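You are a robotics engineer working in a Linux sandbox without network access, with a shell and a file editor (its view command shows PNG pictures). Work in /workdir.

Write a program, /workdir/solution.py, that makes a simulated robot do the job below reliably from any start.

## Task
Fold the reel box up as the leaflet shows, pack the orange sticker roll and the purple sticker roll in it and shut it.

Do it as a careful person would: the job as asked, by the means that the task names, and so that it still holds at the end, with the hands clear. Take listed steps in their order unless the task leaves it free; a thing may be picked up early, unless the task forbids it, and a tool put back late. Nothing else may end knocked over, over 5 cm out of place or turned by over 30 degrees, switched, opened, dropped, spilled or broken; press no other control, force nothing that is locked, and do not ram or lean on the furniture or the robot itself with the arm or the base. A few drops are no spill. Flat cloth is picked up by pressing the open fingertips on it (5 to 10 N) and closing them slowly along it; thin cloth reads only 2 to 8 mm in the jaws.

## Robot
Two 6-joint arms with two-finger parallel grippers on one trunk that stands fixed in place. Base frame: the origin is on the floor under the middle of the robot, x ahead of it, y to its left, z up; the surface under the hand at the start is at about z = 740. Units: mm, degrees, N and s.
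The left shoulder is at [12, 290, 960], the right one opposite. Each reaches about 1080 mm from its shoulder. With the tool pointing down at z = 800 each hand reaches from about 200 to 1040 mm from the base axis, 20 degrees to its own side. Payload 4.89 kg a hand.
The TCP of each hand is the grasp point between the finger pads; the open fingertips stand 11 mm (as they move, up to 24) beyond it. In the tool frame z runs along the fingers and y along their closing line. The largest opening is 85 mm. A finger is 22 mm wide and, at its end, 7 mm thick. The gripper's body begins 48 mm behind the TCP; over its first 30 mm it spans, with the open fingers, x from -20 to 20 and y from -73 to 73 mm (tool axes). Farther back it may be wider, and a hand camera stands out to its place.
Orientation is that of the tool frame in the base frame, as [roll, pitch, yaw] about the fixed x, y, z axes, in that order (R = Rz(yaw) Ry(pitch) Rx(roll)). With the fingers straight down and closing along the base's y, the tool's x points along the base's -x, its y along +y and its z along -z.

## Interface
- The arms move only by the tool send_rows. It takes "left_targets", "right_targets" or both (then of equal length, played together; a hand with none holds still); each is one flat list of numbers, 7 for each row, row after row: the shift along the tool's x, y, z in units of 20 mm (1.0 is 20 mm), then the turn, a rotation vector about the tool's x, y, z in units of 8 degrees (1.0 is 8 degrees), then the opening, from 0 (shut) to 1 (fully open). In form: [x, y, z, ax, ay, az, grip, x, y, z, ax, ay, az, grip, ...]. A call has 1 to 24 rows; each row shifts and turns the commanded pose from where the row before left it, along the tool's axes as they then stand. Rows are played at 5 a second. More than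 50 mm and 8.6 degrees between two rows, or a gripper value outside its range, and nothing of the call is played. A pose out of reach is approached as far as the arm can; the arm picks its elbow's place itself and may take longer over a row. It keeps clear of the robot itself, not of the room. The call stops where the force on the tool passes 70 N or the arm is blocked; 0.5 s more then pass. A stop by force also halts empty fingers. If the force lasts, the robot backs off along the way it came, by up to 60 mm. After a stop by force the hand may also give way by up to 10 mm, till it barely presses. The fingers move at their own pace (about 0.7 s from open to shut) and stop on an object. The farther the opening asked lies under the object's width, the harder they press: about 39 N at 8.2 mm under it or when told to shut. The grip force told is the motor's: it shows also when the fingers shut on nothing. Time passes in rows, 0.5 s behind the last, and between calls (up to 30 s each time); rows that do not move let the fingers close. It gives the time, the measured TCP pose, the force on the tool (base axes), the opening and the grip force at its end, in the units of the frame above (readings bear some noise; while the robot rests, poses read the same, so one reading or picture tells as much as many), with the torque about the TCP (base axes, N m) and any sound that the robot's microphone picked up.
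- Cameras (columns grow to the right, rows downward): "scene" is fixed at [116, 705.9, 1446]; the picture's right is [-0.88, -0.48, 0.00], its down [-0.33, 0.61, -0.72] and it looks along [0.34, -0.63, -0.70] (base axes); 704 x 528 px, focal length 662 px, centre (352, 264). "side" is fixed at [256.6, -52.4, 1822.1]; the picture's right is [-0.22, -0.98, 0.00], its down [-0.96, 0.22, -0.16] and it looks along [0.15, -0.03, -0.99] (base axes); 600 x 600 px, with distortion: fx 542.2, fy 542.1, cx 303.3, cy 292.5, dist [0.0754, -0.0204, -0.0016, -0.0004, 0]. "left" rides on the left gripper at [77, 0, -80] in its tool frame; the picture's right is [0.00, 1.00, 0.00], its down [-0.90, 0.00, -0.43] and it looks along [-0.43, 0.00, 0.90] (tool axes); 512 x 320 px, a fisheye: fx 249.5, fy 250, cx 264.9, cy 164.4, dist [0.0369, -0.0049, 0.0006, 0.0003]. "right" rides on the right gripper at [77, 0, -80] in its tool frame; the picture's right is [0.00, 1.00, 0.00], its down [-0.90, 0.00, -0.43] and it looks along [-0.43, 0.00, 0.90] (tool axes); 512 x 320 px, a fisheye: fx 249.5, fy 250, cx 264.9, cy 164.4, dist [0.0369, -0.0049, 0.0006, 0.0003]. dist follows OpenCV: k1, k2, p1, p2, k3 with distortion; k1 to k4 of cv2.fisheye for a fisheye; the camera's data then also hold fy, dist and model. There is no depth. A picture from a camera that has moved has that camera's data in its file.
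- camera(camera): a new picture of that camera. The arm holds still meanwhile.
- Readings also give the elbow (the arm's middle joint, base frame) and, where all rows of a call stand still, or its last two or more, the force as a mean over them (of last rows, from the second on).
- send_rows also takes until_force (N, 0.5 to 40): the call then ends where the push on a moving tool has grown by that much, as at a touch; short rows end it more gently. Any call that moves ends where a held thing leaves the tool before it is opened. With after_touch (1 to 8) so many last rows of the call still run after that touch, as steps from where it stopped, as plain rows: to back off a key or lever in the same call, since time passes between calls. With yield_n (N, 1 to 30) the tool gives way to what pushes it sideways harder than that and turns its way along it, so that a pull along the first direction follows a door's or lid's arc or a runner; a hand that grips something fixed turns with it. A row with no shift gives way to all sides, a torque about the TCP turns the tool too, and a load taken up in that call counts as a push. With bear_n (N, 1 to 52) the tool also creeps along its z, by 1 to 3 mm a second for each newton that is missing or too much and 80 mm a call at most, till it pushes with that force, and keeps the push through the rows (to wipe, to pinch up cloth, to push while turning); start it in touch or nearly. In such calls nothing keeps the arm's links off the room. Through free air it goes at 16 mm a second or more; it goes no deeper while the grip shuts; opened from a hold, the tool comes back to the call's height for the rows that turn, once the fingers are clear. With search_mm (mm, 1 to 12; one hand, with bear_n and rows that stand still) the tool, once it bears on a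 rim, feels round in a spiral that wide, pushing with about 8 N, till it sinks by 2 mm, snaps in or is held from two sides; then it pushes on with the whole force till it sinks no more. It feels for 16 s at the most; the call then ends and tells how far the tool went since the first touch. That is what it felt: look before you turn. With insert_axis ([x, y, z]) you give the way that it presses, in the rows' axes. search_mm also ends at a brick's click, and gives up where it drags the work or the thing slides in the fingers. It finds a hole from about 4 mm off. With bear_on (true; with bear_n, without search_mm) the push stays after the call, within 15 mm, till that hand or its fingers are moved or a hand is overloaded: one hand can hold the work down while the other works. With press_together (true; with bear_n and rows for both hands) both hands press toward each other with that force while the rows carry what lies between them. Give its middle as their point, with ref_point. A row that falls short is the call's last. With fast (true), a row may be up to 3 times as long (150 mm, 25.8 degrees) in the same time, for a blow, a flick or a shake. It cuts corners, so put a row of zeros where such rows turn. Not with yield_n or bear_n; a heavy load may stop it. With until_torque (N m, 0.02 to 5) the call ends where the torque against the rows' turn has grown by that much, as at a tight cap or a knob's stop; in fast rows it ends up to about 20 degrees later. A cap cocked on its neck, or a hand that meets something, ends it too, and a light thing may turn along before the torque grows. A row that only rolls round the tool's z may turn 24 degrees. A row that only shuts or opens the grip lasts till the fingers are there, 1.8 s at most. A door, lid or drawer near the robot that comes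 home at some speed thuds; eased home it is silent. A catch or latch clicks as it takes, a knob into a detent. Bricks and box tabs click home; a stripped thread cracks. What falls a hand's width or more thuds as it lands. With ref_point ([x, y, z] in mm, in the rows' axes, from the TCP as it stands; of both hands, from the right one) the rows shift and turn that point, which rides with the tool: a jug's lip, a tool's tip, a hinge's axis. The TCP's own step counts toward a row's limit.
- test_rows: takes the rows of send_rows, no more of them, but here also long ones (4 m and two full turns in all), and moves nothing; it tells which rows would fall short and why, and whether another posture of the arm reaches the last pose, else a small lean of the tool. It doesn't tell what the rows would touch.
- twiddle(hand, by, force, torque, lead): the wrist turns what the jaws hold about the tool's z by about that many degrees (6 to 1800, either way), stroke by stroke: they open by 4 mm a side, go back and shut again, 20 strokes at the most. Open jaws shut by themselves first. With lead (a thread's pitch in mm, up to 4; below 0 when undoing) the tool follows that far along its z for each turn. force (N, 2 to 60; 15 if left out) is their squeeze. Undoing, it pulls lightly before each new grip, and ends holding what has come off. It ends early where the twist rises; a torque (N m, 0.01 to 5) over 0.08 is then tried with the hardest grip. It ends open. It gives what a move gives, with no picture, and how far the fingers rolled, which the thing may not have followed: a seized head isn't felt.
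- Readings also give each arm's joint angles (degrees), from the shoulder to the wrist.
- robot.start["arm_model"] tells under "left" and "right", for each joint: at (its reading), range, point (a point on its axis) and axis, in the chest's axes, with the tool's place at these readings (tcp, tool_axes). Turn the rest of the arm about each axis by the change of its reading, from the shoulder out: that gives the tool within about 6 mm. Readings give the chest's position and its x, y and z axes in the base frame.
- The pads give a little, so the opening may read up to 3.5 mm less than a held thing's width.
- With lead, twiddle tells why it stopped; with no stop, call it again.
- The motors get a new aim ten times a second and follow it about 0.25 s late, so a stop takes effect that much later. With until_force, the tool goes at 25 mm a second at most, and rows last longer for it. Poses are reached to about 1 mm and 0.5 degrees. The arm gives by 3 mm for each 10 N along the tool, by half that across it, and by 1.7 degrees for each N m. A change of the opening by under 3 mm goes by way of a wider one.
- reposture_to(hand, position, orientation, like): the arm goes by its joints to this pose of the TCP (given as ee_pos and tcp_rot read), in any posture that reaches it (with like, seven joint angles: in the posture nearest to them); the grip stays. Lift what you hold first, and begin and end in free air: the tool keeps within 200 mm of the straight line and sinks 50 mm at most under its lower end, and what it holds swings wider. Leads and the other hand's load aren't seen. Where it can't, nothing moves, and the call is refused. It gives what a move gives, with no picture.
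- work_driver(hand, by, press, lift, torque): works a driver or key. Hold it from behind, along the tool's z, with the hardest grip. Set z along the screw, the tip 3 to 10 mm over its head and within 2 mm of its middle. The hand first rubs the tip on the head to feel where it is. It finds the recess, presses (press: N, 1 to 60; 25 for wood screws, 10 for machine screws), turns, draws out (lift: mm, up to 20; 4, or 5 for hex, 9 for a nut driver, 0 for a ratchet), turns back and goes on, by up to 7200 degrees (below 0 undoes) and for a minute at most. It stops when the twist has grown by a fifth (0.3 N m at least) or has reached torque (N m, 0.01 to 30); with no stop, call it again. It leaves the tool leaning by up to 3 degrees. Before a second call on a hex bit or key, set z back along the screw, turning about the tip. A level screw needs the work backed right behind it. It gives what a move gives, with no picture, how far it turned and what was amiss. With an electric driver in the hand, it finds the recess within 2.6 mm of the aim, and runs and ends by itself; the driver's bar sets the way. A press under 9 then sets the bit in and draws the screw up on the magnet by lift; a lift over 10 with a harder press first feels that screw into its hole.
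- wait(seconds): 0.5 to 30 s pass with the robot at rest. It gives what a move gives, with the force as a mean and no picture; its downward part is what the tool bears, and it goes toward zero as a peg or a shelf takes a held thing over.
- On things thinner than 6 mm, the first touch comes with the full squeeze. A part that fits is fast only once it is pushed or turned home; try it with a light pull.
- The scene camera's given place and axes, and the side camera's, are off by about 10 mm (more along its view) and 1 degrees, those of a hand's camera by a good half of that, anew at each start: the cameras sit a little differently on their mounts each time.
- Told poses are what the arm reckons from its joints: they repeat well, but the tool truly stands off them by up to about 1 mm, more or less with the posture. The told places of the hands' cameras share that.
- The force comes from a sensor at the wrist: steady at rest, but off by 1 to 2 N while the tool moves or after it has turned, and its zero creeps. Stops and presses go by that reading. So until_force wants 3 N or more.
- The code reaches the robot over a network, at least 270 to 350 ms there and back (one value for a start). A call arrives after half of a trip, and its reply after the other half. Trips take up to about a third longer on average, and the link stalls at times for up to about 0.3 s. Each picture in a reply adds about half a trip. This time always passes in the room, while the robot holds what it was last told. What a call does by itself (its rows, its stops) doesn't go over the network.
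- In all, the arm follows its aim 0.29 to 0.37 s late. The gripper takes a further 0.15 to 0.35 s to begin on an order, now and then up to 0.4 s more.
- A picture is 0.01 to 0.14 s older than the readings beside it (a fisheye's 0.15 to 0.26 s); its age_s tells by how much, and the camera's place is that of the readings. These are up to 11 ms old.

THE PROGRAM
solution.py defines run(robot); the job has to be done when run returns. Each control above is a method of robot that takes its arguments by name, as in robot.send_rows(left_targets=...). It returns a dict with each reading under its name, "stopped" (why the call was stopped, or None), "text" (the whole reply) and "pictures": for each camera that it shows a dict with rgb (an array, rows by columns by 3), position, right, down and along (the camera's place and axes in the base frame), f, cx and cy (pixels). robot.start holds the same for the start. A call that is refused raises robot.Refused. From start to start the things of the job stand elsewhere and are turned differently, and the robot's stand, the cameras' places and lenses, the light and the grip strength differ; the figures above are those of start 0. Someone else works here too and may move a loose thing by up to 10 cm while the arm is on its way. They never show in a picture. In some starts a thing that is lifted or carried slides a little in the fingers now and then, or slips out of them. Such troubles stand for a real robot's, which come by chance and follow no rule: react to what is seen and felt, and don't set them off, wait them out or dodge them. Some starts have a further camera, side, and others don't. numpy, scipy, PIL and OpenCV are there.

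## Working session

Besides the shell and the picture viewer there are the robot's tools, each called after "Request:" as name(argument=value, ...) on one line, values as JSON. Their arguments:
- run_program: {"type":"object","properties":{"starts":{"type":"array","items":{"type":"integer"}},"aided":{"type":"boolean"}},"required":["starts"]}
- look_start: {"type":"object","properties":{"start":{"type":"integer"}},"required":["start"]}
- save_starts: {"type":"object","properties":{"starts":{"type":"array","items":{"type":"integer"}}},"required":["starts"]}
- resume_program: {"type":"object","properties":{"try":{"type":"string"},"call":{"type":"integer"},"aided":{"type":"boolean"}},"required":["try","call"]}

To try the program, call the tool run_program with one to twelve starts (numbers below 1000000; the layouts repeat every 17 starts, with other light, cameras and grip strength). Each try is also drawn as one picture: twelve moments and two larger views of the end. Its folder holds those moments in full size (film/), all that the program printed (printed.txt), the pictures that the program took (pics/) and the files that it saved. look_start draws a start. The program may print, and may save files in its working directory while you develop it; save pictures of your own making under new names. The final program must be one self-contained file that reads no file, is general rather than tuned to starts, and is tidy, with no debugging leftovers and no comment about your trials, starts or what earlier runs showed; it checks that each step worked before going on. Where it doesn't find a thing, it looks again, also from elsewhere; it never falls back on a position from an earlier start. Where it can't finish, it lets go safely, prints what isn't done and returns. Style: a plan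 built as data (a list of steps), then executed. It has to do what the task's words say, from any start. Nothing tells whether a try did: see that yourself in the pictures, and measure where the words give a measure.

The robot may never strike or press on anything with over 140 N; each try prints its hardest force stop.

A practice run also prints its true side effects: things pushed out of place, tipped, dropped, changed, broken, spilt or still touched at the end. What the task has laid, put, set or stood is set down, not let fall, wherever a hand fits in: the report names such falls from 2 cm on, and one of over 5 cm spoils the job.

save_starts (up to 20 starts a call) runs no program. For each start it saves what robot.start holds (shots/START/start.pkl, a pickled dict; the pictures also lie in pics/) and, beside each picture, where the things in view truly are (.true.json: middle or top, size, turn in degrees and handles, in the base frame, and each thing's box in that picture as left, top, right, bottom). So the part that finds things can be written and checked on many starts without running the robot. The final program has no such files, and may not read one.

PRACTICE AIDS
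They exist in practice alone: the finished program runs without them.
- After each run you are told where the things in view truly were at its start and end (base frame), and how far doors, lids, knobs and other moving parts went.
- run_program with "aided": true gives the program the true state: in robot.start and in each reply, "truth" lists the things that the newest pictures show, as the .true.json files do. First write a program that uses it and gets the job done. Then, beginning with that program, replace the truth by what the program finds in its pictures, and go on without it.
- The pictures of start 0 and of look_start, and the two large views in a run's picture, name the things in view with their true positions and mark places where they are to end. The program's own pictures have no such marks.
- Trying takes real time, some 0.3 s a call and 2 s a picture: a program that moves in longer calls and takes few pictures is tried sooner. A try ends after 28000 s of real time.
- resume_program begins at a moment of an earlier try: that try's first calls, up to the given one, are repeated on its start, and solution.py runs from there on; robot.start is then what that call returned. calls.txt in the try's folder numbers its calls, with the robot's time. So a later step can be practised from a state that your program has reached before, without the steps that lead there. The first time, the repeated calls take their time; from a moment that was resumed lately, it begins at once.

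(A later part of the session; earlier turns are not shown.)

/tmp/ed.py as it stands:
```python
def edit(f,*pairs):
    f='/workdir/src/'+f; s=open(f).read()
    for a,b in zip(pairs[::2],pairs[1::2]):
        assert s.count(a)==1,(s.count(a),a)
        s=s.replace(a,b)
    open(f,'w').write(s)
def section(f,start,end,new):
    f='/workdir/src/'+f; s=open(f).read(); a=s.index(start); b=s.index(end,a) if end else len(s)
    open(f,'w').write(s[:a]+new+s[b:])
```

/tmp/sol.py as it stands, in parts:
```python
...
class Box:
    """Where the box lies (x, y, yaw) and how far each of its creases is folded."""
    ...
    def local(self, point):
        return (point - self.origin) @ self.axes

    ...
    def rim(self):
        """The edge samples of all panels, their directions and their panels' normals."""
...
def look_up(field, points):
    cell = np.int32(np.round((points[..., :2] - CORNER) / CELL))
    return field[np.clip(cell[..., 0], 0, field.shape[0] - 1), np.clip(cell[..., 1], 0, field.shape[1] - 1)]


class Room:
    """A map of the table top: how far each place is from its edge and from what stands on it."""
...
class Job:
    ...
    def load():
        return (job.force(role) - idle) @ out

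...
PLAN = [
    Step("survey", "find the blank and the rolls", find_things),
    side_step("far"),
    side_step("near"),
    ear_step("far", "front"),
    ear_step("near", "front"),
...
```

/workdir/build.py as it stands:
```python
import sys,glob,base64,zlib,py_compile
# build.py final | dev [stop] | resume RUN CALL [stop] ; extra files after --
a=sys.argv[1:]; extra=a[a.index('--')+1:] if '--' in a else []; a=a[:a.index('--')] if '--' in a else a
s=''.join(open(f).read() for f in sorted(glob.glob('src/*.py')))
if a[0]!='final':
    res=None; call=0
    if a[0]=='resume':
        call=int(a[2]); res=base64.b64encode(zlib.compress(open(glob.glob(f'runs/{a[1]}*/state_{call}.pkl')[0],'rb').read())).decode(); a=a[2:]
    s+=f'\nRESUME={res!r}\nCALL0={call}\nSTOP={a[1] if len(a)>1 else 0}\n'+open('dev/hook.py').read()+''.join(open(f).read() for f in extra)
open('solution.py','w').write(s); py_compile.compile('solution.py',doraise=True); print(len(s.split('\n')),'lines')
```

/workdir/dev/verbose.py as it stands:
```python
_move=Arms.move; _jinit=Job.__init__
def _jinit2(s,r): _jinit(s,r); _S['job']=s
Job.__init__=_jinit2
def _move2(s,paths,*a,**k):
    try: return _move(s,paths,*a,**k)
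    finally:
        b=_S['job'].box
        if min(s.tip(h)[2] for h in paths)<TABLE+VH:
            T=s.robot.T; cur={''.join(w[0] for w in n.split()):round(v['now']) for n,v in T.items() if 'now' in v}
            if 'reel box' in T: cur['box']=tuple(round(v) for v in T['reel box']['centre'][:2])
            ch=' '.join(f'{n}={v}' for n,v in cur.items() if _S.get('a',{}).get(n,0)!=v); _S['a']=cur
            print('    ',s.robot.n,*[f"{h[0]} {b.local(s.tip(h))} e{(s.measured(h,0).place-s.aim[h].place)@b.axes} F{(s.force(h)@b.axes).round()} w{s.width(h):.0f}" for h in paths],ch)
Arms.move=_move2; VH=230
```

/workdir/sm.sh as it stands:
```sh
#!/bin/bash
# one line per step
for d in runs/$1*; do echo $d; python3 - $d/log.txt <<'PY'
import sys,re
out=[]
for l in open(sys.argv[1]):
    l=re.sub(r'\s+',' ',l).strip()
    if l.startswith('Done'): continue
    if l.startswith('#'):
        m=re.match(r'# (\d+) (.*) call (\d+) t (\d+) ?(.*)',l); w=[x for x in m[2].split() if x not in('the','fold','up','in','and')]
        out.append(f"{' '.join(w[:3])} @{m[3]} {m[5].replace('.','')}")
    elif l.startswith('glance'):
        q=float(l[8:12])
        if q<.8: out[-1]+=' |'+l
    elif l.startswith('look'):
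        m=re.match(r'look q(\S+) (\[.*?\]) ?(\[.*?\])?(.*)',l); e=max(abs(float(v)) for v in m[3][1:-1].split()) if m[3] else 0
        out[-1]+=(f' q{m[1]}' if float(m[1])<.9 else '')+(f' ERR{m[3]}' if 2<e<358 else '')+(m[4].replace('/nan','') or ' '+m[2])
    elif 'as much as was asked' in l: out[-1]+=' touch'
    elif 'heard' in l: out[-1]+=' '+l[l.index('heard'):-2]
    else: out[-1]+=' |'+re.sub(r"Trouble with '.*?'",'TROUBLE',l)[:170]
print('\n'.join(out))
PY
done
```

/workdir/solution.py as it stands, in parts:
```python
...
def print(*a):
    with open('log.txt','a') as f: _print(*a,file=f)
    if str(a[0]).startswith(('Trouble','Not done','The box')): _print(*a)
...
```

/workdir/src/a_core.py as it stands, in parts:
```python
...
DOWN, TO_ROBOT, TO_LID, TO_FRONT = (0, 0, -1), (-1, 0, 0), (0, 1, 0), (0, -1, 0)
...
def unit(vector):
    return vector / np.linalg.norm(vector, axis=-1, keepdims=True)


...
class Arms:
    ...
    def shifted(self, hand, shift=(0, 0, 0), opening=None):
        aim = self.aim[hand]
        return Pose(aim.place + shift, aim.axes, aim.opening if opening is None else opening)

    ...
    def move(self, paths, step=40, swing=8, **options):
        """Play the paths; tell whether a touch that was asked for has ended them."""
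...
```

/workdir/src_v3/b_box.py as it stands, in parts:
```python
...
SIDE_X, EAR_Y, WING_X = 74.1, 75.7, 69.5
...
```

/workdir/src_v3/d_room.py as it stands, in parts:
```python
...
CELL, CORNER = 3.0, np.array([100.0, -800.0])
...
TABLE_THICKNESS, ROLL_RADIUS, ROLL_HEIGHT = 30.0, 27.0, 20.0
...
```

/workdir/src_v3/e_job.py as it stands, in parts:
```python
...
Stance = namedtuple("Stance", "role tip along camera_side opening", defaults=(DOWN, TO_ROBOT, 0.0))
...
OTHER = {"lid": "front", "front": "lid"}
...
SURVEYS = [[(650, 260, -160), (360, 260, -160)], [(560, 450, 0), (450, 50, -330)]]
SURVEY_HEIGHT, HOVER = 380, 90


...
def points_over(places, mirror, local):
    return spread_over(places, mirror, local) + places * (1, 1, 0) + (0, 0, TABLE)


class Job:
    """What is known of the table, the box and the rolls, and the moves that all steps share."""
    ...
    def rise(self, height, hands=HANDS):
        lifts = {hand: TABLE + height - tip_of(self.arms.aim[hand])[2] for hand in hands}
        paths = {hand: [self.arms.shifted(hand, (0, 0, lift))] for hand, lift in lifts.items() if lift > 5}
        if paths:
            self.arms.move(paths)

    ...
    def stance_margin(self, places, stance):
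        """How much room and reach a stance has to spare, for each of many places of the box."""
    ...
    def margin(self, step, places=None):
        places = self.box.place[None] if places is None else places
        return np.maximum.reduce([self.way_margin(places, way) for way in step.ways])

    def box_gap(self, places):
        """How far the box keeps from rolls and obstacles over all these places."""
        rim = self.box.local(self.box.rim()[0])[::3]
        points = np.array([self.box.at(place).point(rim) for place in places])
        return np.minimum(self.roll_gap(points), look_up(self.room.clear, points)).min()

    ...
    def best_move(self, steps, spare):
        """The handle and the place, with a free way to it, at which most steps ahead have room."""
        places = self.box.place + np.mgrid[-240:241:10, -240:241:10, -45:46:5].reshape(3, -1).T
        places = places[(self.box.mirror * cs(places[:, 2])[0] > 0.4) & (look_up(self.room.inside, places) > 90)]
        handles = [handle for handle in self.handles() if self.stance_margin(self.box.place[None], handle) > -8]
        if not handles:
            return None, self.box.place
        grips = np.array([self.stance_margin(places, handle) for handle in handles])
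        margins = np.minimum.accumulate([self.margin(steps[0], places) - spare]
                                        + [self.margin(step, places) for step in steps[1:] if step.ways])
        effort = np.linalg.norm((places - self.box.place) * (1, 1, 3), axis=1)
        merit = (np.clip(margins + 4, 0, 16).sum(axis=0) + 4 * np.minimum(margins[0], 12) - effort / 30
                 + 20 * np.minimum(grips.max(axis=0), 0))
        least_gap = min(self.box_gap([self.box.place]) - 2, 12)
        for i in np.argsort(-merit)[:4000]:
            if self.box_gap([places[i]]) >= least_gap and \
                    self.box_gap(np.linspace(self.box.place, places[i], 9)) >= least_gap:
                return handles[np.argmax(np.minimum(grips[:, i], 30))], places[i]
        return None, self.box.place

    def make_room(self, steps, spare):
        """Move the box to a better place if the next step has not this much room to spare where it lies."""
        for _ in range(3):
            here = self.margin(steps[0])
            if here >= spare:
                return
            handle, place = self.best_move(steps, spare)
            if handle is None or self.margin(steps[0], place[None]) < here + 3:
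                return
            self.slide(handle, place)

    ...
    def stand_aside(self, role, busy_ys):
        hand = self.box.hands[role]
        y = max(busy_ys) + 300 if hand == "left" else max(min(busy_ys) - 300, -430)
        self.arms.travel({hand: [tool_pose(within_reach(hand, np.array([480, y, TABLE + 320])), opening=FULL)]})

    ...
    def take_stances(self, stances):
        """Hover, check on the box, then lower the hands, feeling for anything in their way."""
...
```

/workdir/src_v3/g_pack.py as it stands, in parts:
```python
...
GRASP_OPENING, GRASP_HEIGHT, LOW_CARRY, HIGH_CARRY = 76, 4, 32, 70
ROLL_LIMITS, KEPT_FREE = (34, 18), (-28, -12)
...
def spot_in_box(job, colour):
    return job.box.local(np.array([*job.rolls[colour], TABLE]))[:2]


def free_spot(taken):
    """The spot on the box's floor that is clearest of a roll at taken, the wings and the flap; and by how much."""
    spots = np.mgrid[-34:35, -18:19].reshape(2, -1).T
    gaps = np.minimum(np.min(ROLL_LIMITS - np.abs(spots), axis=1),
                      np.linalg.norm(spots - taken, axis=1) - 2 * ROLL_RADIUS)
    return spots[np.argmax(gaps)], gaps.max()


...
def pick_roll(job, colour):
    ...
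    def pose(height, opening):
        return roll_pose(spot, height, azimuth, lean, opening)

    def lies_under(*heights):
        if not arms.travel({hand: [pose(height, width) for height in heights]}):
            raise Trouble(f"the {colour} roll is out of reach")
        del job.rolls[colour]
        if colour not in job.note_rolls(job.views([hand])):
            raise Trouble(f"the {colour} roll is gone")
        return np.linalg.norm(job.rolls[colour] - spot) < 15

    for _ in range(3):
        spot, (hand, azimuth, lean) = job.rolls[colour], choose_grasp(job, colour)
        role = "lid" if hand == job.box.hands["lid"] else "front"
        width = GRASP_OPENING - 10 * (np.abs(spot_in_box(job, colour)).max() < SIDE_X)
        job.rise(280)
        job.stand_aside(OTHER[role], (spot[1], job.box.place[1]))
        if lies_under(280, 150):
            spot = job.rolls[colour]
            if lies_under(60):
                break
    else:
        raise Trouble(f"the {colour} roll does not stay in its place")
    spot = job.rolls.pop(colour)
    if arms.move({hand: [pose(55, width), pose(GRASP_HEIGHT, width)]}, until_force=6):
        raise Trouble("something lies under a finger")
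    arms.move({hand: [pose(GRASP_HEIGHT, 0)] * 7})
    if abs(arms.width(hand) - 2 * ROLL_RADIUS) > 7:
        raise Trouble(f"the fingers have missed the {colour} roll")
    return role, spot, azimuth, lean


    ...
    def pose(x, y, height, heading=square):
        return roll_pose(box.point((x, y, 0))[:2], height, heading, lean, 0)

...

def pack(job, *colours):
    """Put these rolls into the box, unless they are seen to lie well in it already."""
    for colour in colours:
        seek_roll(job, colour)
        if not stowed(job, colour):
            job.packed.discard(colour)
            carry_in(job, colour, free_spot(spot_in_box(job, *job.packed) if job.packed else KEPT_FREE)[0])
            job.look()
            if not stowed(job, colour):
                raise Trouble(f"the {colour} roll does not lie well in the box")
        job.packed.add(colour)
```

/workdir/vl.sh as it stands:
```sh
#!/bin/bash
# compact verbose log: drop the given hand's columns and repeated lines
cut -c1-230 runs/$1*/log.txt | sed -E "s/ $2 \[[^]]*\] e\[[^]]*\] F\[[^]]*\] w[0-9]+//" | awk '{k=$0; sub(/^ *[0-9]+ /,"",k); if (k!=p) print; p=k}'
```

View /workdir/runs/072_start96/film.png

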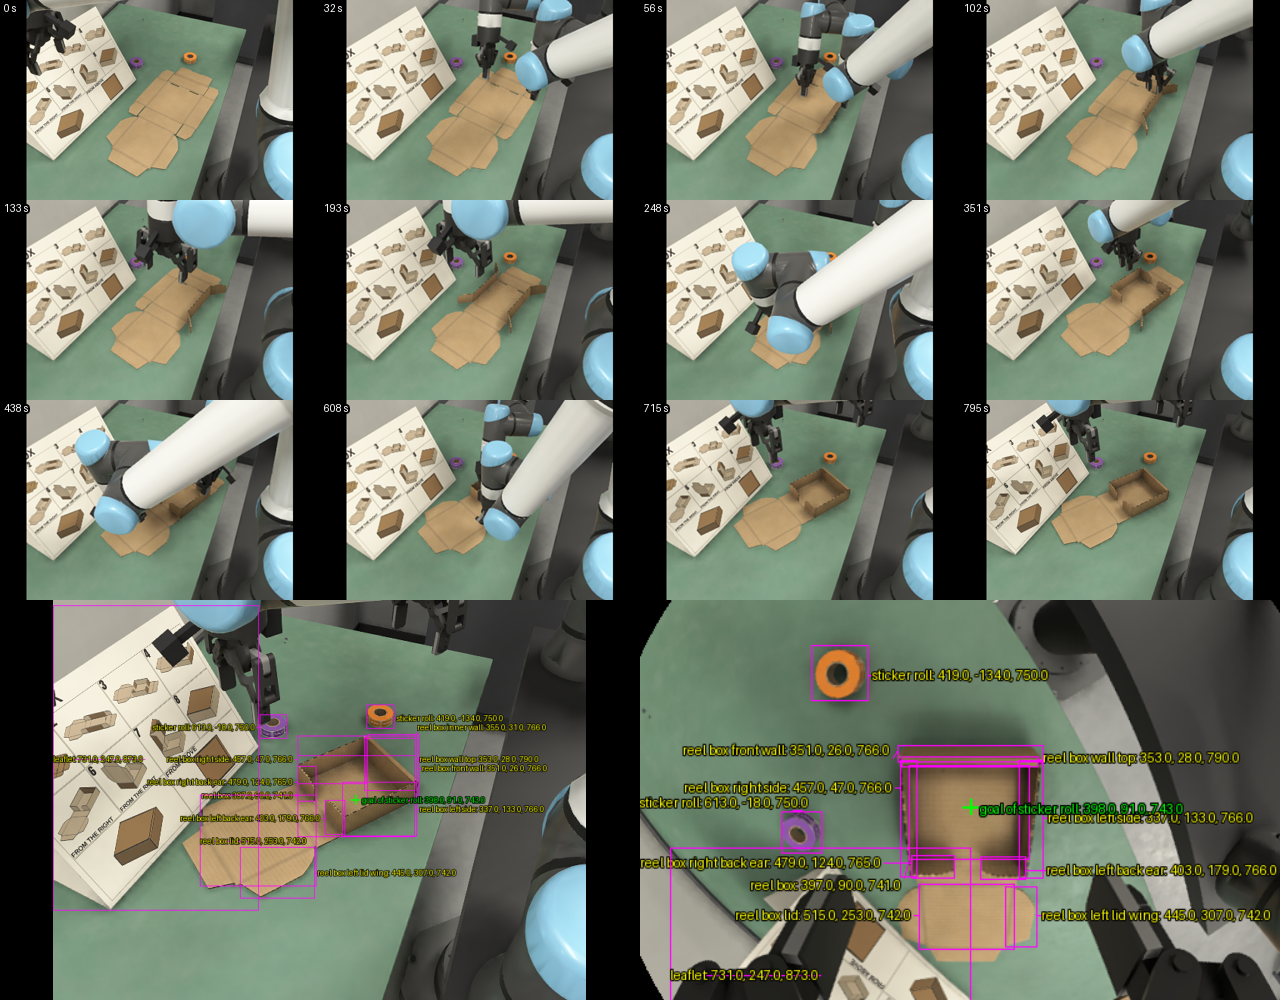

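```bash
cd /workdir && ./sm.sh 072_start96 | cut -c1-200 | sed -E 's/\|low agreement[^|]*//g' | head -24
```

```text
runs/072_start96
find blank rolls @0 
near side @21 [33] ERR[ 0.5 2.2 -0.4] ns=96/95 nfe=-42/-43 nbe=-44/-43
far side @46 [-4] |slide lid -71 [399.5 119.2 -9.4] -> [379.5 99.2 -14.4] [378.4 99.3 -14.7] |INJECT box [-44.2 0.6 3.6] |glance q0.08 [1.6 8.4 1.9] |TROUBLE: the box has moved fs=1/0 ffe=-2/0 fbe=0/0
far side @69 [23] fs=96/95 ffe=-42/-42 fbe=-42/-42
far front ear @94 [49] |INJECT box [ 7.9 63.7 -2.3] |glance q0.09 [ 2.3 -3.7 -1.8] |TROUBLE: the box has moved |low agreem
far front ear @106 [49] ffe=91/92 fs=86/85
near front ear @119 [14] nfe=89/92 ns=86/86
far back ear @132 [17] fbe=88/91 fs=88/87
near back ear @145 [3] |INJECT box [-64.7 -46. 9.1] |glance q0.03 [-0.8 5. -0.6] |TROUBLE: the box has moved |TEXT 149 310.9 ['right hand out of reach, approached as far as the arm can: row 1 (row 1: 
near back ear @159 [3] |slide lid 75 [378.2 100.3 -14.6] -> [388.2 90.3 -24.6] [387.5 89.6 -24.4] nbe=88/90 ns=86/86
set far side @187 [48] |INJECT box [ 5.3 -45.9 5.7] |glance q0.11 [-4.9 1.7 -1.3] |TROUBLE: the box has moved fs=88/87
set far side @195 [48] fs=92/92
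set near side @206 [74] ns=91/91
lift front wall @217 [32] |INJECT box [64.4 15.7 2.9] |glance q0.00 [0. 0. 0.] |TROUBLE: the box has moved fw=-1/0
lift front wall @225 [24] fw=25/26
front wall @244 [85] |INJECT box [ -3.7 -45.7 13. ] |glance q0.02 [0.8 0. 0.6] |TROUBLE: the box has moved 
front wall @256 [84] fw=51/51 wt=31/43 iw=17/2
roll inner wall @269 [36] heard: click, click fw=90/89 wt=91/90 iw=90/89
lift back wall @287 [45] bw=1/1 l=-0/-1 |TROUBLE: the back wall stands at 1 degrees bw=1/1 l=-0/-1
lift back wall @313 [45] bw=1/1 l=-1/-1 |TROUBLE: the back wall stands at 1 degrees bw=1/1 l=-0/-1
lift back wall @338 [45] bw=1/1 l=-0/-1 |TROUBLE: the back wall stands at 1 degrees bw=0/1 l=-0/-1
lift back wall @363 [45] bw=0/1 l=-0/-1 |TROUBLE: the back wall stands at 0 degrees ERR[ 0.5 2.1 -0. ] bw=0/1 l=-0/-1
lift back wall @387 [45] bw=1/1 l=-0/-1 |TROUBLE: the back wall stands at 1 degrees |Not done: lift the back wall off the table; stand the back wall up; fold in the far wing; fold in the near wing; fo
```

```bash
cd /workdir && python3 build.py final && cp solution.py /tmp/sol.py && cat > /tmp/gap.py <<'E'
import sys,glob,pickle,re; sys.path.insert(0,'/tmp')
from sol import *
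for d in sorted(glob.glob('/workdir/runs/0[56][078]_*')+glob.glob('/workdir/runs/072*')):
    fs=sorted(glob.glob(d+'/state_*.pkl'),key=lambda f:int(re.findall(r'\d+',f)[-1]))
    if len(fs)<10: continue
    out=[]
    for f in fs:
        st=pickle.load(open(f,'rb')); b=Box(st['place'],st['folds'])
        out.append(int(look_up(np.float32(st['clear']),b.rim()[0]).min()))
    print(d[-11:],int(d.split('start')[1])%17,*out)
E
python3 /tmp/gap.py
```

```text
1427 lines
057_start34 0 101 114 74 71 71 82 82 82 82 78 71 63 54 55 52 108 108 116 116 116
057_start38 4 33 33 33 35 33 150 140 139 139 142 147 151 153 161 163 163 163 161 163 170 176
057_start39 5 178 176 176 176 176 176 176 176 176 169 159 149 139 250 250 250 250 236 232 232 219 219 219 219
057_start40 6 105 112 109 109 109 108 134 134 134 128 118 107 95 94 130 131 130 130 130 164 234 250 250
057_start45 11 62 60 89 86 86 89 89 89 88 85 76 64 53 55 77 96 93 93 93 99
058_start38 4 32 32 32 34 30 146 139 139 137 141 145 151 152 149 148 148 148 148 148
058_start39 5 178 178 176 176 176 176 176 176 176 168 166 163 155 250 250 250 250 250 250
058_start40 6 106 112 109 109 108 108 133 133 134 128 127 124 114 112 149 150 149 149 149
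058_start45 11 62 59 89 86 86 89 88 88 89 86 85 84 75 67 68 87 93 93 93 93
058_start51 0 101 115 74 71 71 81 81 81 81 79 78 75 68 65 65 91 91 91 90
058_start53 2 67 74 71 71 68 68 193 193 193 188 193 198 195 194 195 194 192 192 192 189 189 193 184
060_start53 2 68 74 71 71 68 68 198 198 198 194 200 205 205 202 205 203 202 202 202 199 199 193 184
060_start54 3 120 123 123 141 142 159 152 152 150 146 146 146 136 130 130 155 155 155 155 155 155 155
060_start57 6 108 111 110 110 109 109 133 133 133 127 126 123 113 112 150 150 150 150 149
060_start58 7 162 167 167 199 199 206 206 206 205 207 207 209 208 206 207 206 205 205 205
060_start59 8 9 9 8 8 6 0 90 90 90 87 84 84 75 75 111 111 111 111 111
060_start61 10 88 92 89 88 88 115 110 112 112 114 113 112 114 113 111 111 110 110 110
060_start63 12 34 43 43 41 41 13 74 98 98 98 95 95 94 88 79 69 97 78 78 78 76 76
060_start64 13 149 149 98 98 98 98 87 87 87 84 84 81 72 84 115 115 112 111 111 111
067_start54 3 120 126 123 141 141 162 162 162 162 158 156 155 146 139 139 189 189 189 189
067_start69 1 123 154 128 126 126 137 137 139 139 137 136 134 123 120 138 135 132 133 132
067_start72 4 33 33 31 35 33 161 150 150 149 151 157 161 163 162 164 164 164 164 164
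067_start74 6 106 112 110 110 110 110 133 133 133 127 126 124 114 113 151 152 150 150 150
067_start77 9 143 147 144 144 99 134 134 134 134 137 144 148 147 147 154 145 144 144 144
067_start82 14 58 58 83 82 83 88 78 78 78 75 74 72 64 54 57 57 111 108 108 108
067_start83 15 117 148 146 145 145 161 160 162 162 162 161 160 158 157 158 158 157 157 157
067_start84 16 38 38 37 37 35 35 84 84 84 81 80 78 71 62 61 61 102 101 101 101
072_start85 0 101 114 82 81 82 90 91 91 90 78 78 78 72 72 72 72 72 69 69 63 66 63 63 63 60 60 60 60
072_start88 3 117 118 124 124 121 141 141 159 159 159 159 159 159 152 152 149 135
072_start92 7 164 163 168 168 168 196 196 196 207 207 207 207 207 207 198 198 199 201 201 199 197 199 197 196 196 196 196 196 196 196
072_start96 11 62 59 70 71 71 71 71 71 71 19 19 19 19 19 9 9 9 6 0 0 0 0
```

```bash
cd /workdir && python3 - <<'E'
import sys; sys.path.insert(0,'/tmp')
from ed import *
edit('e_job.py','''    def box_gap(self, places):
''','''    def leeway(self, step, places):
        """The margin of a step, or that of the box's corners beside obstacles if that is less."""
        corners = cv2.convexHull(np.float32(self.box.local(self.box.rim()[0])[:, :2]))[:, 0]
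        return np.min([look_up(self.room.clear, points_over(places, self.box.mirror, (x, y, 0))) - DRIFT
                       for x, y in corners] + [self.margin(step, places)], axis=0)

    def box_gap(self, places):
''','''np.minimum.accumulate([self.margin(steps[0], places) - spare]''','''np.minimum.accumulate([self.leeway(steps[0], places) - spare]''',
'''            here = self.margin(steps[0])
''','''            here = self.leeway(steps[0], self.box.place[None])
''','''self.margin(steps[0], place[None]) < here + 3''','''self.leeway(steps[0], place[None]) < here + 3''',
'''SURVEY_HEIGHT, HOVER = 380, 90
''','''SURVEY_HEIGHT, HOVER, DRIFT = 380, 90, 22
''')
E
python3 build.py final && cp solution.py /tmp/sol.py && cat > /tmp/mv.py <<'E'
import sys,glob,pickle,re,time; sys.path.insert(0,'/tmp')
from sol import *
np.set_printoptions(precision=0,suppress=True)
def load(f):
    st=pickle.load(open(f,'rb')); j=Job.__new__(Job); j.box=Box(st['place'],st['folds']); j.rolls=st['rolls']; j.packed=set(st['packed'])
    j.room=Room.__new__(Room); j.room.clear=np.float32(st['clear']); j.room.inside=np.float32(st['inside'])
    return j,[next(s for s in PLAN if s.name==n) for n in st['todo']]
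if __name__=='__main__':
  for d in sys.argv[1:]:
    for f in sorted(glob.glob(f'/workdir/runs/{d}/state_*.pkl'),key=lambda f:int(re.findall(r'\d+',f)[-1])):
        j,steps=load(f)
        if not steps[0].ways: continue
        here=j.leeway(steps[0],j.box.place[None])
        if here<0:
            t=time.time(); h,p=j.best_move(steps,0)
            print(d,f.split('_')[-1],steps[0].name,j.margin(steps[0]),here,j.box.place,'->',h and h.role,p,j.margin(steps[0],p[None]),j.leeway(steps[0],p[None]),f'{time.time()-t:.1f}s')
E
python3 /tmp/mv.py 060_start59 060_start63 072_start96 067_start84 067_start72
```

```text
1433 lines
060_start59 110.pkl fold in the far back ear [-42.] [-42.] [528. 224. -16.] -> lid [478. 204.   4.] [35.] [35.] 5.9s
072_start96 46.pkl fold up the far side [-4.] [-4.] [400. 119.  -9.] -> lid [380.  99. -14.] [23.] [23.] 6.5s
072_start96 187.pkl set the far side upright [48.] [-3.] [387.  90. -24.] -> lid [407. 120.  11.] [20.] [20.] 3.5s
072_start96 195.pkl set the far side upright [48.] [-3.] [388.  90. -24.] -> lid [408. 120.  11.] [20.] [20.] 3.5s
072_start96 206.pkl set the near side upright [74.] [-3.] [388.  89. -24.] -> lid [428. 119.   6.] [57.] [57.] 3.2s
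072_start96 217.pkl lift the front wall off the table [32.] [-3.] [388.  89. -24.] -> lid [428. 119.   6.] [28.] [28.] 3.1s
072_start96 225.pkl lift the front wall off the table [24.] [-3.] [388.  89. -24.] -> lid [458. 159.  11.] [22.] [22.] 2.9s
072_start96 244.pkl fold up the front wall [85.] [-13.] [387.  89. -27.] -> lid [427. 109.   8.] [13.] [13.] 2.2s
072_start96 256.pkl fold up the front wall [84.] [-13.] [387.  89. -27.] -> lid [427. 109.   8.] [14.] [14.] 2.2s
072_start96 269.pkl roll the inner wall over and click its tabs in [36.] [-13.] [388.  90. -27.] -> lid [408.  90.   3.] [104.] [81.] 2.0s
072_start96 287.pkl lift the back wall off the table [45.] [-16.] [389.  89. -28.] -> lid [399.  79.  -3.] [40.] [40.] 1.9s
072_start96 313.pkl lift the back wall off the table [45.] [-22.] [390.  90. -29.] -> lid [400.  90.   1.] [38.] [38.] 2.0s
072_start96 338.pkl lift the back wall off the table [45.] [-22.] [392.  91. -31.] -> lid [402.  91.  -1.] [39.] [39.] 1.9s
072_start96 363.pkl lift the back wall off the table [45.] [-22.] [394.  91. -32.] -> lid [404.  91.  -2.] [40.] [40.] 1.8s
072_start96 387.pkl lift the back wall off the table [45.] [-22.] [396.  91. -34.] -> lid [406.  91.   1.] [37.] [37.] 1.9s
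067_start84 110.pkl fold in the far back ear [-6.] [-6.] [406. 171. -24.] -> lid [396.  91.  -9.] [12.] [12.] 5.3s
067_start84 297.pkl fold in the far wing [-8.] [-8.] [403.  94. -14.] -> lid [393.  94.  -9.] [16.] [16.] 1.3s
067_start72 98.pkl fold in the far front ear [-42.] [-42.] [733. 170. -61.] -> lid [653. 130. -26.] [51.] [51.] 2.4s
```

```bash
cd /workdir && cat > /tmp/v.py <<'E'
from mv import *
ims=[]
for d in ['060_start59','060_start63']:
    fs=sorted(glob.glob(f'/workdir/runs/{d}/state_*.pkl'),key=lambda f:int(re.findall(r'\d+',f)[-1]))
    j,steps=load(fs[5]); im=np.dstack([np.uint8(np.clip(j.room.clear*4,0,255))]*3); im[j.room.inside<0]//=2
    for p in j.box.rim()[0]:
        c=np.int32((p[:2]-CORNER)/CELL); im[c[0],c[1]]=(0,0,255)
    ims.append(im[20:330,150:500])
cv2.imwrite('/workdir/pics/gapmap.png',cv2.resize(np.hstack(ims),None,fx=1.6,fy=1.6))
E
cd /tmp && python3 v.py
```

```text
(no output)
```

View /workdir/pics/gapmap.png

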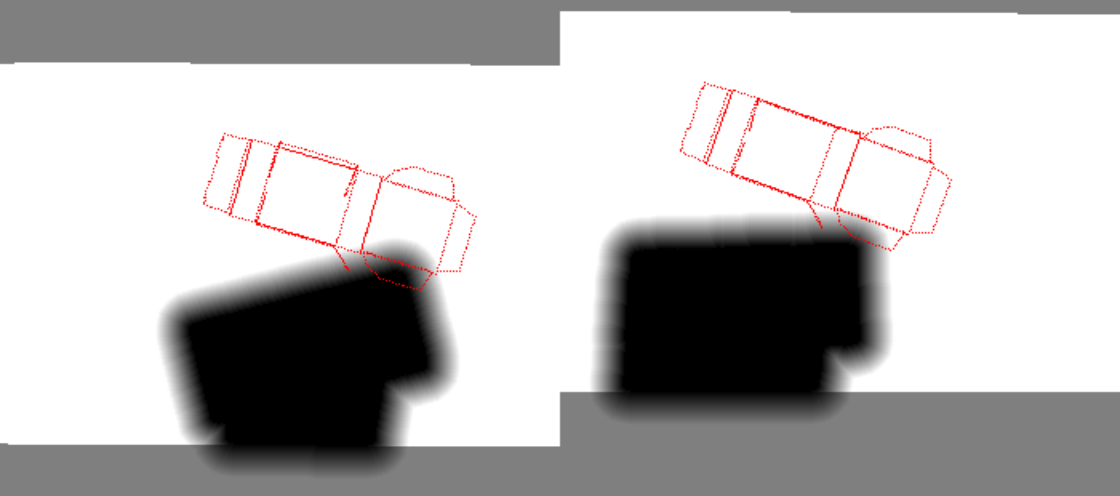

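```bash
cd /workdir && python3 - <<'E'
import sys; sys.path.insert(0,'/tmp')
from ed import *
edit('e_job.py','''        corners = cv2.convexHull(np.float32(self.box.local(self.box.rim()[0])[:, :2]))[:, 0]
        return np.min([look_up(self.room.clear, points_over(places, self.box.mirror, (x, y, 0))) - DRIFT
                       for x, y in corners] + [self.margin(step, places)], axis=0)
''','''        points, ways, _ = self.box.rim()
        gaps = [look_up(self.room.clear, points_over(places, self.box.mirror, corner)) - DRIFT
                for corner in self.box.local(points[~ways.any(axis=1)])]
        return np.min([self.margin(step, places), *gaps], axis=0)
''')
E
python3 build.py final && cp solution.py /tmp/sol.py && python3 /tmp/mv.py 060_start59 060_start63 067_start84 067_start72; ./sm.sh 060_start59 | cut -c1-150 | head -9
```

```text
1434 lines
060_start59 21.pkl fold up the far side [15.] [-10.] [511. 233. -12.] -> None [511. 233. -12.] [15.] [-10.] 0.0s
060_start59 46.pkl fold up the near side [40.] [-10.] [511. 234. -12.] -> lid [481. 204.   3.] [40.] [40.] 8.5s
060_start59 70.pkl fold in the far front ear [68.] [-13.] [513. 233. -12.] -> lid [483. 213.   3.] [71.] [62.] 7.3s
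060_start59 83.pkl fold in the near front ear [68.] [-13.] [513. 234. -12.] -> lid [483. 214.   3.] [38.] [38.] 7.2s
060_start59 96.pkl fold in the near back ear [71.] [-13.] [514. 234. -12.] -> lid [484. 194.   3.] [28.] [28.] 6.5s
060_start59 110.pkl fold in the far back ear [-42.] [-42.] [528. 224. -16.] -> lid [478. 204.   4.] [35.] [35.] 5.9s
060_start63 119.pkl fold in the near back ear [10.] [-8.] [441.  69. -20.] -> lid [431.  89.   0.] [39.] [39.] 7.2s
067_start84 110.pkl fold in the far back ear [-6.] [-6.] [406. 171. -24.] -> lid [396.  91.  -9.] [12.] [12.] 5.2s
067_start84 297.pkl fold in the far wing [-8.] [-8.] [403.  94. -14.] -> lid [393.  94.  -9.] [16.] [16.] 1.5s
067_start72 98.pkl fold in the far front ear [-42.] [-42.] [733. 170. -61.] -> lid [653. 130. -26.] [51.] [51.] 2.8s
runs/060_start59
find blank rolls @0 
far side @21 [16] fs=96/95 ffe=-42/-42 fbe=-42/-42
near side @46 [40] ns=96/95 nfe=-43/-43 nbe=-44/-43
far front ear @70 [69] ffe=92/90 fs=87/86
near front ear @83 [69] nfe=89/92 ns=84/84
near back ear @96 [71] |TEXT 105 222.0 ['stopped in row 3 (right hand): the held thing left the tool; the commanded pose is now the measured one'] nbe
far back ear @110 [-42] |slide lid 76 [528.1 224.5 -16.3] -> [478.1 204.5 3.7] [477.7 205.1 3.3] fbe=85/90 fs=86/86
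set far side @138 [70] fs=92/92
```

```bash
cd /workdir && python3 - <<'E'
import sys; sys.path.insert(0,'/tmp')
from ed import *
edit('g_pack.py','''[pose(height, width) for height in heights]''','''[pose(height, GRASP_OPENING) for height in heights]''',
'''        width = GRASP_OPENING - 10 * (np.abs(spot_in_box(job, colour)).max() < SIDE_X)
''','',
'''[pose(55, width), pose(GRASP_HEIGHT, width)]''','''[pose(55, GRASP_OPENING), pose(GRASP_HEIGHT, GRASP_OPENING)]''',
'''def pack(job, *colours):
''','''def draw_roll(job, colour, goal):
    """Dip a corner of the shut fingers into the core of a roll in the box, and draw the roll to goal."""
    start = spot_in_box(job, colour)
    way = np.append(unit(goal - start), 0)
    worker = max((Stance(role, (*(start - 5 * way[:2]), 32), DOWN - 0.36 * way, way * np.copysign(1, -way[0]))
                  for role in OTHER), key=lambda stance: job.stance_margin(job.box.place[None], stance))
    arms, hand = job.arms, job.box.hands[worker.role]
    job.stand_aside(OTHER[worker.role], [job.box.place[1]])
    job.take_stances([worker])
    arms.move({hand: [arms.shifted(hand, (0, 0, -18))]}, step=2, until_force=3)
    arms.move({hand: [arms.shifted(hand, job.box.axes @ (*(goal - start), 1))]}, step=4)
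    job.rise(150, [hand])


def pack(job, *colours):
''','''            carry_in(job, colour, free_spot(spot_in_box(job, *job.packed) if job.packed else KEPT_FREE)[0])
''','''            bring = draw_roll if np.abs(spot_in_box(job, colour)).max() < SIDE_X - ROLL_RADIUS / 2 else carry_in
            bring(job, colour, free_spot(spot_in_box(job, *job.packed) if job.packed else KEPT_FREE)[0])
''')
E
cat > dev/x3.py <<'E'

_ci=carry_in
def carry_in(job,colour,goal): return _ci(job,colour,(-40,-30))
_dr=draw_roll
def draw_roll(job,colour,goal):
    print('  DRAW',spot_in_box(job,colour),goal); return _dr(job,colour,goal)
E
python3 build.py resume 072_start85 449 -- dev/verbose.py dev/x3.py
```

```text
1541 lines
```

Request:
resume_program(try="072_start85", call=449, aided=true)

```text
start 85: the program ran to its end; ended at 1072 s after 76 calls; force stops 0; side effects: none; picture: runs/078_start85/film.png
truly, at the start (base frame, mm): reel box middle [329.0, 63.0, 741.0], turned -17.0 degrees; sticker roll middle [436.0, -152.0, 750.0], turned -94.0 degrees; reel box inside top [329.0, 65.0, 743.0], turned -17.0 degrees; sticker roll middle [472.0, -287.0, 750.0], turned -150.0 degrees; leaflet middle [707.0, 197.0, 873.0], turned -108.0 degrees; reel box right back ear middle [452.0, 134.0, 741.0], turned to 0.0 degrees (shut 90.0, open 0.0); reel box right lid wing middle [471.0, 234.0, 741.0], turned to 0.0 degrees (shut 90.0, open 0.0); reel box lid middle [386.0, 256.0, 741.0], turned to 0.0 degrees (shut 90.0, open 0.0); reel box right side middle [423.0, 35.0, 741.0], turned to -0.0 degrees (shut 90.0, open 0.0); reel box back wall middle [358.0, 162.0, 741.0], turned to -0.0 degrees (shut 90.0, open 0.0); reel box lid flap middle [413.0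, 346.0, 741.0], turned to 0.0 degrees (shut 90.0, open 0.0); reel box right front ear middle [393.0, -65.0, 741.0], turned to -0.0 degrees (shut 90.0, open 0.0); reel box left lid wing middle [303.0, 284.0, 741.0], turned to 0.0 degrees (shut 90.0, open 0.0); reel box left back ear middle [264.0, 190.0, 741.0], turned to 0.0 degrees (shut 90.0, open 0.0)
truly, at the end (base frame, mm): reel box middle [412.0, 106.0, 741.0], turned 10.0 degrees; sticker roll middle [439.0, 130.0, 753.0], turned -88.0 degrees; reel box inside top [411.0, 107.0, 743.0], turned 10.0 degrees; sticker roll middle [386.0, 92.0, 753.0], turned -138.0 degrees; reel box wall top middle [425.0, 31.0, 790.0], turned to 90.4 degrees (shut 90.0, open 0.0); reel box lid flap middle [423.0, 39.0, 770.0], turned to 86.9 degrees (shut 90.0, open 0.0); reel box lid middle [410.0, 113.0, 789.0], turned to 92.7 degrees (shut 90.0, open 0.0); reel box front wall middle [425.0, 28.0, 766.0], turned to 89.4 degrees (shut 90.0, open 0.0); reel box inner wall middle [424.0, 35.0, 766.0], turned to 88.8 degrees (shut 90.0, open 0.0); reel box left front ear middle [381.0, 23.0, 765.0], turned to 89.6 degrees (shut 90.0, open 0.0); reel box right front ear middle [468.0, 39.0, 765.0], turned to 89.6 degrees (shut 90.0, open 0.0); reel box left lid wing middle [345.0, 98.0, 771.0], turned to 96.5 degrees (shut 90.0, open 0.0); reel box right lid wing middle [477.0, 121.0, 771.0], turned to 96.2 degrees (shut 90.0, open 0.0); reel box back wall middle [398.0, 185.0, 766.0], turned to 87.4 degrees (shut 90.0, open 0.0); reel box left side middle [339.0, 93.0, 766.0], turned to 91.4 degrees (shut 90.0, open 0.0); reel box right side middle [484.0, 118.0, 766.0], turned to 91.5 degrees (shut 90.0, open 0.0)
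truly, parts that move: reel box right back ear turns from 90 (shut) to 0 (open) degrees: 0 at the start, -75.2 to 156.3 on the way, 89.5 at the end; reel box right lid wing turns from 90 (shut) to 0 (open) degrees: 0 at the start, -2.4 to 162.1 on the way, 96.2 at the end; reel box lid turns from 90 (shut) to 0 (open) degrees: 0 at the start, -5.4 to 92.7 on the way, 92.7 at the end; reel box right side turns from 90 (shut) to 0 (open) degrees: -0 at the start, -0 to 159.8 on the way, 91.5 at the end; reel box back wall turns from 90 (shut) to 0 (open) degrees: -0 at the start, -0.1 to 90.5 on the way, 87.4 at the end; reel box lid flap turns from 90 (shut) to 0 (open) degrees: 0 at the start, 0 to 99.9 on the way, 86.9 at the end; reel box right front ear turns from 90 (shut) to 0 (open) degrees: -0 at the start, -75.2 to 157.6 on the way, 89.6 at the end; reel box left lid wing turns from 90 (shut) to 0 (open) degrees: 0 at the start, 0 to 162.6 on the way, 96.5 at the end
Trouble with 'pack the purple roll': the purple roll does not lie well in the box
The box is folded, packed and shut.
```

```bash
cd /workdir && ./vl.sh 078 x | head -70
```

```text
# 17 pack the orange roll call 449 t 911 
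  DRAW [41.  28.4] [27 12]
     452 l [43.8 32.1 90.3] e[-0.5 -0.1  0.3] F[ 2.  1. -1.] w0 lf=53 rlw=96 llw=97 wt=90 fw=89 iw=89 lfe=90 rfe=90 rs=92 ls=92 bw=38 rbe=88 lbe=91 box=(410, 110)
  glance q0.94 [ 0.3 -0.1  0.2]
     455 l [44.3 31.5 52.3] e[ 0.  -0.6  0.3] F[ 0. -0.  0.] w0 
     456 l [44.5 31.6 32.3] e[ 0.1 -0.6  0.3] F[ 0. -0.  0.] w0 
   TEXT 457 929.3 ["stopped in row 9 (left hand): the force on the tool changed by as much as was asked; the commanded pose now lies on the row's line, as far along as the tool got"]
     457 l [44.2 31.4 18.7] e[0. 0. 0.] F[ 0. -0.  0.] w0 
     458 l [30.4 14.7 19.7] e[ 0.2 -0.3  0. ] F[ 1.  1. -1.] w0 
     459 l [ 30.   15.4 150.2] e[-0.2  0.4  0.2] F[-0.  1. -1.] w0 
  look q0.99 [409.8 111.3   9.1] [-0.2  1.3  0.1]
Done: pack the orange roll
# 18 pack the purple roll call 463 t 939 
     466 r [  -4.1 -397.4  155.1] e[-0.3  0.4 -0.9] F[ 0. -0. -0.] w76 
  roll purple [  -1.4 -402.2]
     469 r [  -0.6 -401.8   65.8] e[ 0.9  0.3 -0.2] F[ 0.  1. -0.] w76 
  roll purple [  -2.5 -401.6]
     472 r [  -2.3 -402.     9.6] e[ 0.3 -0.4 -0.4] F[ 0. -0.  0.] w76 
     473 r [  -2.3 -402.     3.4] e[ 0.3 -0.4 -0.3] F[ 0. -0.  0.] w52 
     474 r [-40.4 -30.5  68.8] e[-0.4 -0.6 -0.9] F[-0. -2. -0.] w52 
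  glance q0.95 [ 0.8 -0.1 -0.1]
     477 r [-40.3 -30.5  19.7] e[-0.3 -0.6 -1. ] F[-1.  1. -0.] w52 
   TEXT 478 973.1 ["stopped in row 7 (right hand): the force on the tool changed by as much as was asked; the commanded pose now lies on the row's line, as far along as the tool got"]
     478 r [-39.8 -30.2  10.8] e[0. 0. 0.] F[0. 0. 1.] w52 
     479 r [-39.8 -30.3  13.6] e[-0.  -0.1  0.1] F[ 1. -0. -0.] w64 box=(410, 106)
     480 r [-40.6 -30.7 150.5] e[-0.8 -0.5  0.4] F[ 0. -0. -0.] w64 
  roll purple [-39.2 -27.3]
  look q0.99 [409.6 107.6   9.8] [-0.4  1.6 -0.2]
Trouble with 'pack the purple roll': the purple roll does not lie well in the box
  look q0.99 [409.6 107.5   9.8] [-0.4  1.5 -0.2]
# 18 pack the purple roll call 488 t 986 
  DRAW [-39.4 -27.4] [-25  -9]
     491 l [-42.8 -31.   90. ] e[-0.3  0.3  0. ] F[ 0. -0. -0.] w0 
  glance q0.96 [-0.5 -2.1  0.2]
     494 l [-42.5 -30.9  51.7] e[ 0.   0.5 -0.3] F[-1.  0.  1.] w0 
     495 l [-41.9 -31.4  32.1] e[ 0.6 -0.   0.1] F[-0.  0.  0.] w0 
     496 l [-42.4 -31.3  13.8] e[ 0.1  0.1 -0.2] F[-0. -0. -0.] w0 
     497 l [-27.8 -12.7  14.6] e[ 0.3  0.3 -0.4] F[-0. -1.  1.] w0 ls=91
     498 l [-27.5 -12.5 149.6] e[ 0.5  0.5 -0.4] F[-1. -0. -1.] w0 
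  roll purple jumped [375.4  73.8] [384.3  93.3]
  look q0.99 [409.6 107.7   9.9] [-0.4  1.7 -0.1]
Done: pack the purple roll
# 19 see that both rolls lie well in the box call 502 t 1016 
Done: see that both rolls lie well in the box
# 20 shut the lid call 502 t 1016 [9.]
     503 l [ -0.9 330.4 220.3] e[-0.9  0.3  0.3] F[-2. -1.  0.] w0 r [ -0.7 -76.2  90.4] e[-0.8  0.3  0.4] F[-0. -3. -0.] w0 
  glance q0.90 [-0.5  2.5 -0.4]
     506 l [  0.  330.6 220.5] e[-0.   0.6  0.5] F[-1.  0. -0.] w0 r [  0.2 -76.2  60.4] e[0.2 0.4 0.4] F[0. 1. 0.] w0 
     507 l [ -0.6 330.9 200.3] e[-0.7  0.9  0.3] F[-0. -0.  0.] w0 r [  0.3 -75.5  51.4] e[ 0.2  0.8 11.3] F[-7.  0. 30.] w0 
     508 l [ -0.8 196.3  62.9] e[-0.9  0.4  0.9] F[-1.  1. -0.] w0 bw=39
     509 l [-0.5 37.6 85.5] e[-0.4  1.1  0.9] F[0. 1. 1.] w0 l=49 bw=90 rbe=90 box=(411, 106)
     511 l [ 0.1 64.2 69.9] e[0.1 0.6 0.7] F[0. 1. 2.] w85 l=50 fw=90
     512 l [-0.1 53.5 62. ] e[-0.2  1.   0.7] F[1. 2. 1.] w85 l=53
     513 r [  -0.  -130.   129.6] e[ 0.   0.  -0.4] F[ 1.  1. -1.] w0 l=52 fw=89 box=(411, 105)
     514 l [ 0.4 47.7 61. ] e[0.3 1.1 0.1] F[0. 1. 1.] w85 r [  0.3 -96.4 129.4] e[ 0.4 -0.4  0.8] F[ 0.  0. -0.] w0 l=56 box=(412, 99)
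     515 r [  0.1 -69.2  90.5] e[ 0.1 -0.7  0.7] F[ 1. -2. -0.] w0 lf=100 l=62 box=(410, 110)
     516 r [  0.4 -79.4  56.6] e[0.5 0.5 0.6] F[ 0.  1. -0.] w0 l [ 0.1 40.8 49.4] e[0.1 1.3 0.7] F[2. 1. 0.] w86 lf=95 l=83 box=(411, 109)
     517 r [  -0.2 -130.1   90.6] e[-0.1 -0.2  0.6] F[ 0.  1. -0.] w0 lf=93 l=84 bw=89 box=(411, 107)
     518 l [ 0.1 38.9 44.3] e[0.1 0.6 0.8] F[ 1.  1. -0.] w85 lf=87 llw=96 l=93 bw=87 lbe=90 box=(412, 106)
     520 l [ 0.1 55.5 49.2] e[0.1 0.2 0.7] F[ 1.  0. -1.] w85 
     521 l [-0.3 55.8 89.5] e[-0.4  0.4 -0.6] F[ 1. -0. -1.] w85 
  look q0.99 [411.2 106.3   9.9] [-0.8  0.3 -0.1] bw=87/87 l=88/93 f=89/87
Done: shut the lid
The box is folded, packed and shut.
```

```bash
cd /workdir && ls && wc -l src/*.py && awk 'length>120 {print FILENAME": "FNR}' src/*.py && cat build.py
```

```text
__pycache__
build.py
cams.py
dev
geo.py
lg.sh
mk.sh
mont.py
pics
rect.py
runs
shots
sm.sh
solution.py
src
src_v1
src_v2
src_v3
start0
vl.sh
  228 src/a_core.py
  100 src/b_box.py
  157 src/c_see.py
   97 src/d_room.py
  266 src/e_job.py
  320 src/f_skills.py
  164 src/g_pack.py
  115 src/h_plan.py
 1447 total
import sys,glob,base64,zlib,py_compile
# build.py final | dev [stop] | resume RUN CALL [stop] ; extra files after --
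a=sys.argv[1:]; extra=a[a.index('--')+1:] if '--' in a else []; a=a[:a.index('--')] if '--' in a else a
s=''.join(open(f).read() for f in sorted(glob.glob('src/*.py')))
if a[0]!='final':
    res=None; call=0
    if a[0]=='resume':
        call=int(a[2]); res=base64.b64encode(zlib.compress(open(glob.glob(f'runs/{a[1]}*/state_{call}.pkl')[0],'rb').read())).decode(); a=a[2:]
    s+=f'\nRESUME={res!r}\nCALL0={call}\nSTOP={a[1] if len(a)>1 else 0}\n'+open('dev/hook.py').read()+''.join(open(f).read() for f in extra)
open('solution.py','w').write(s); py_compile.compile('solution.py',doraise=True); print(len(s.split('\n')),'lines')
```

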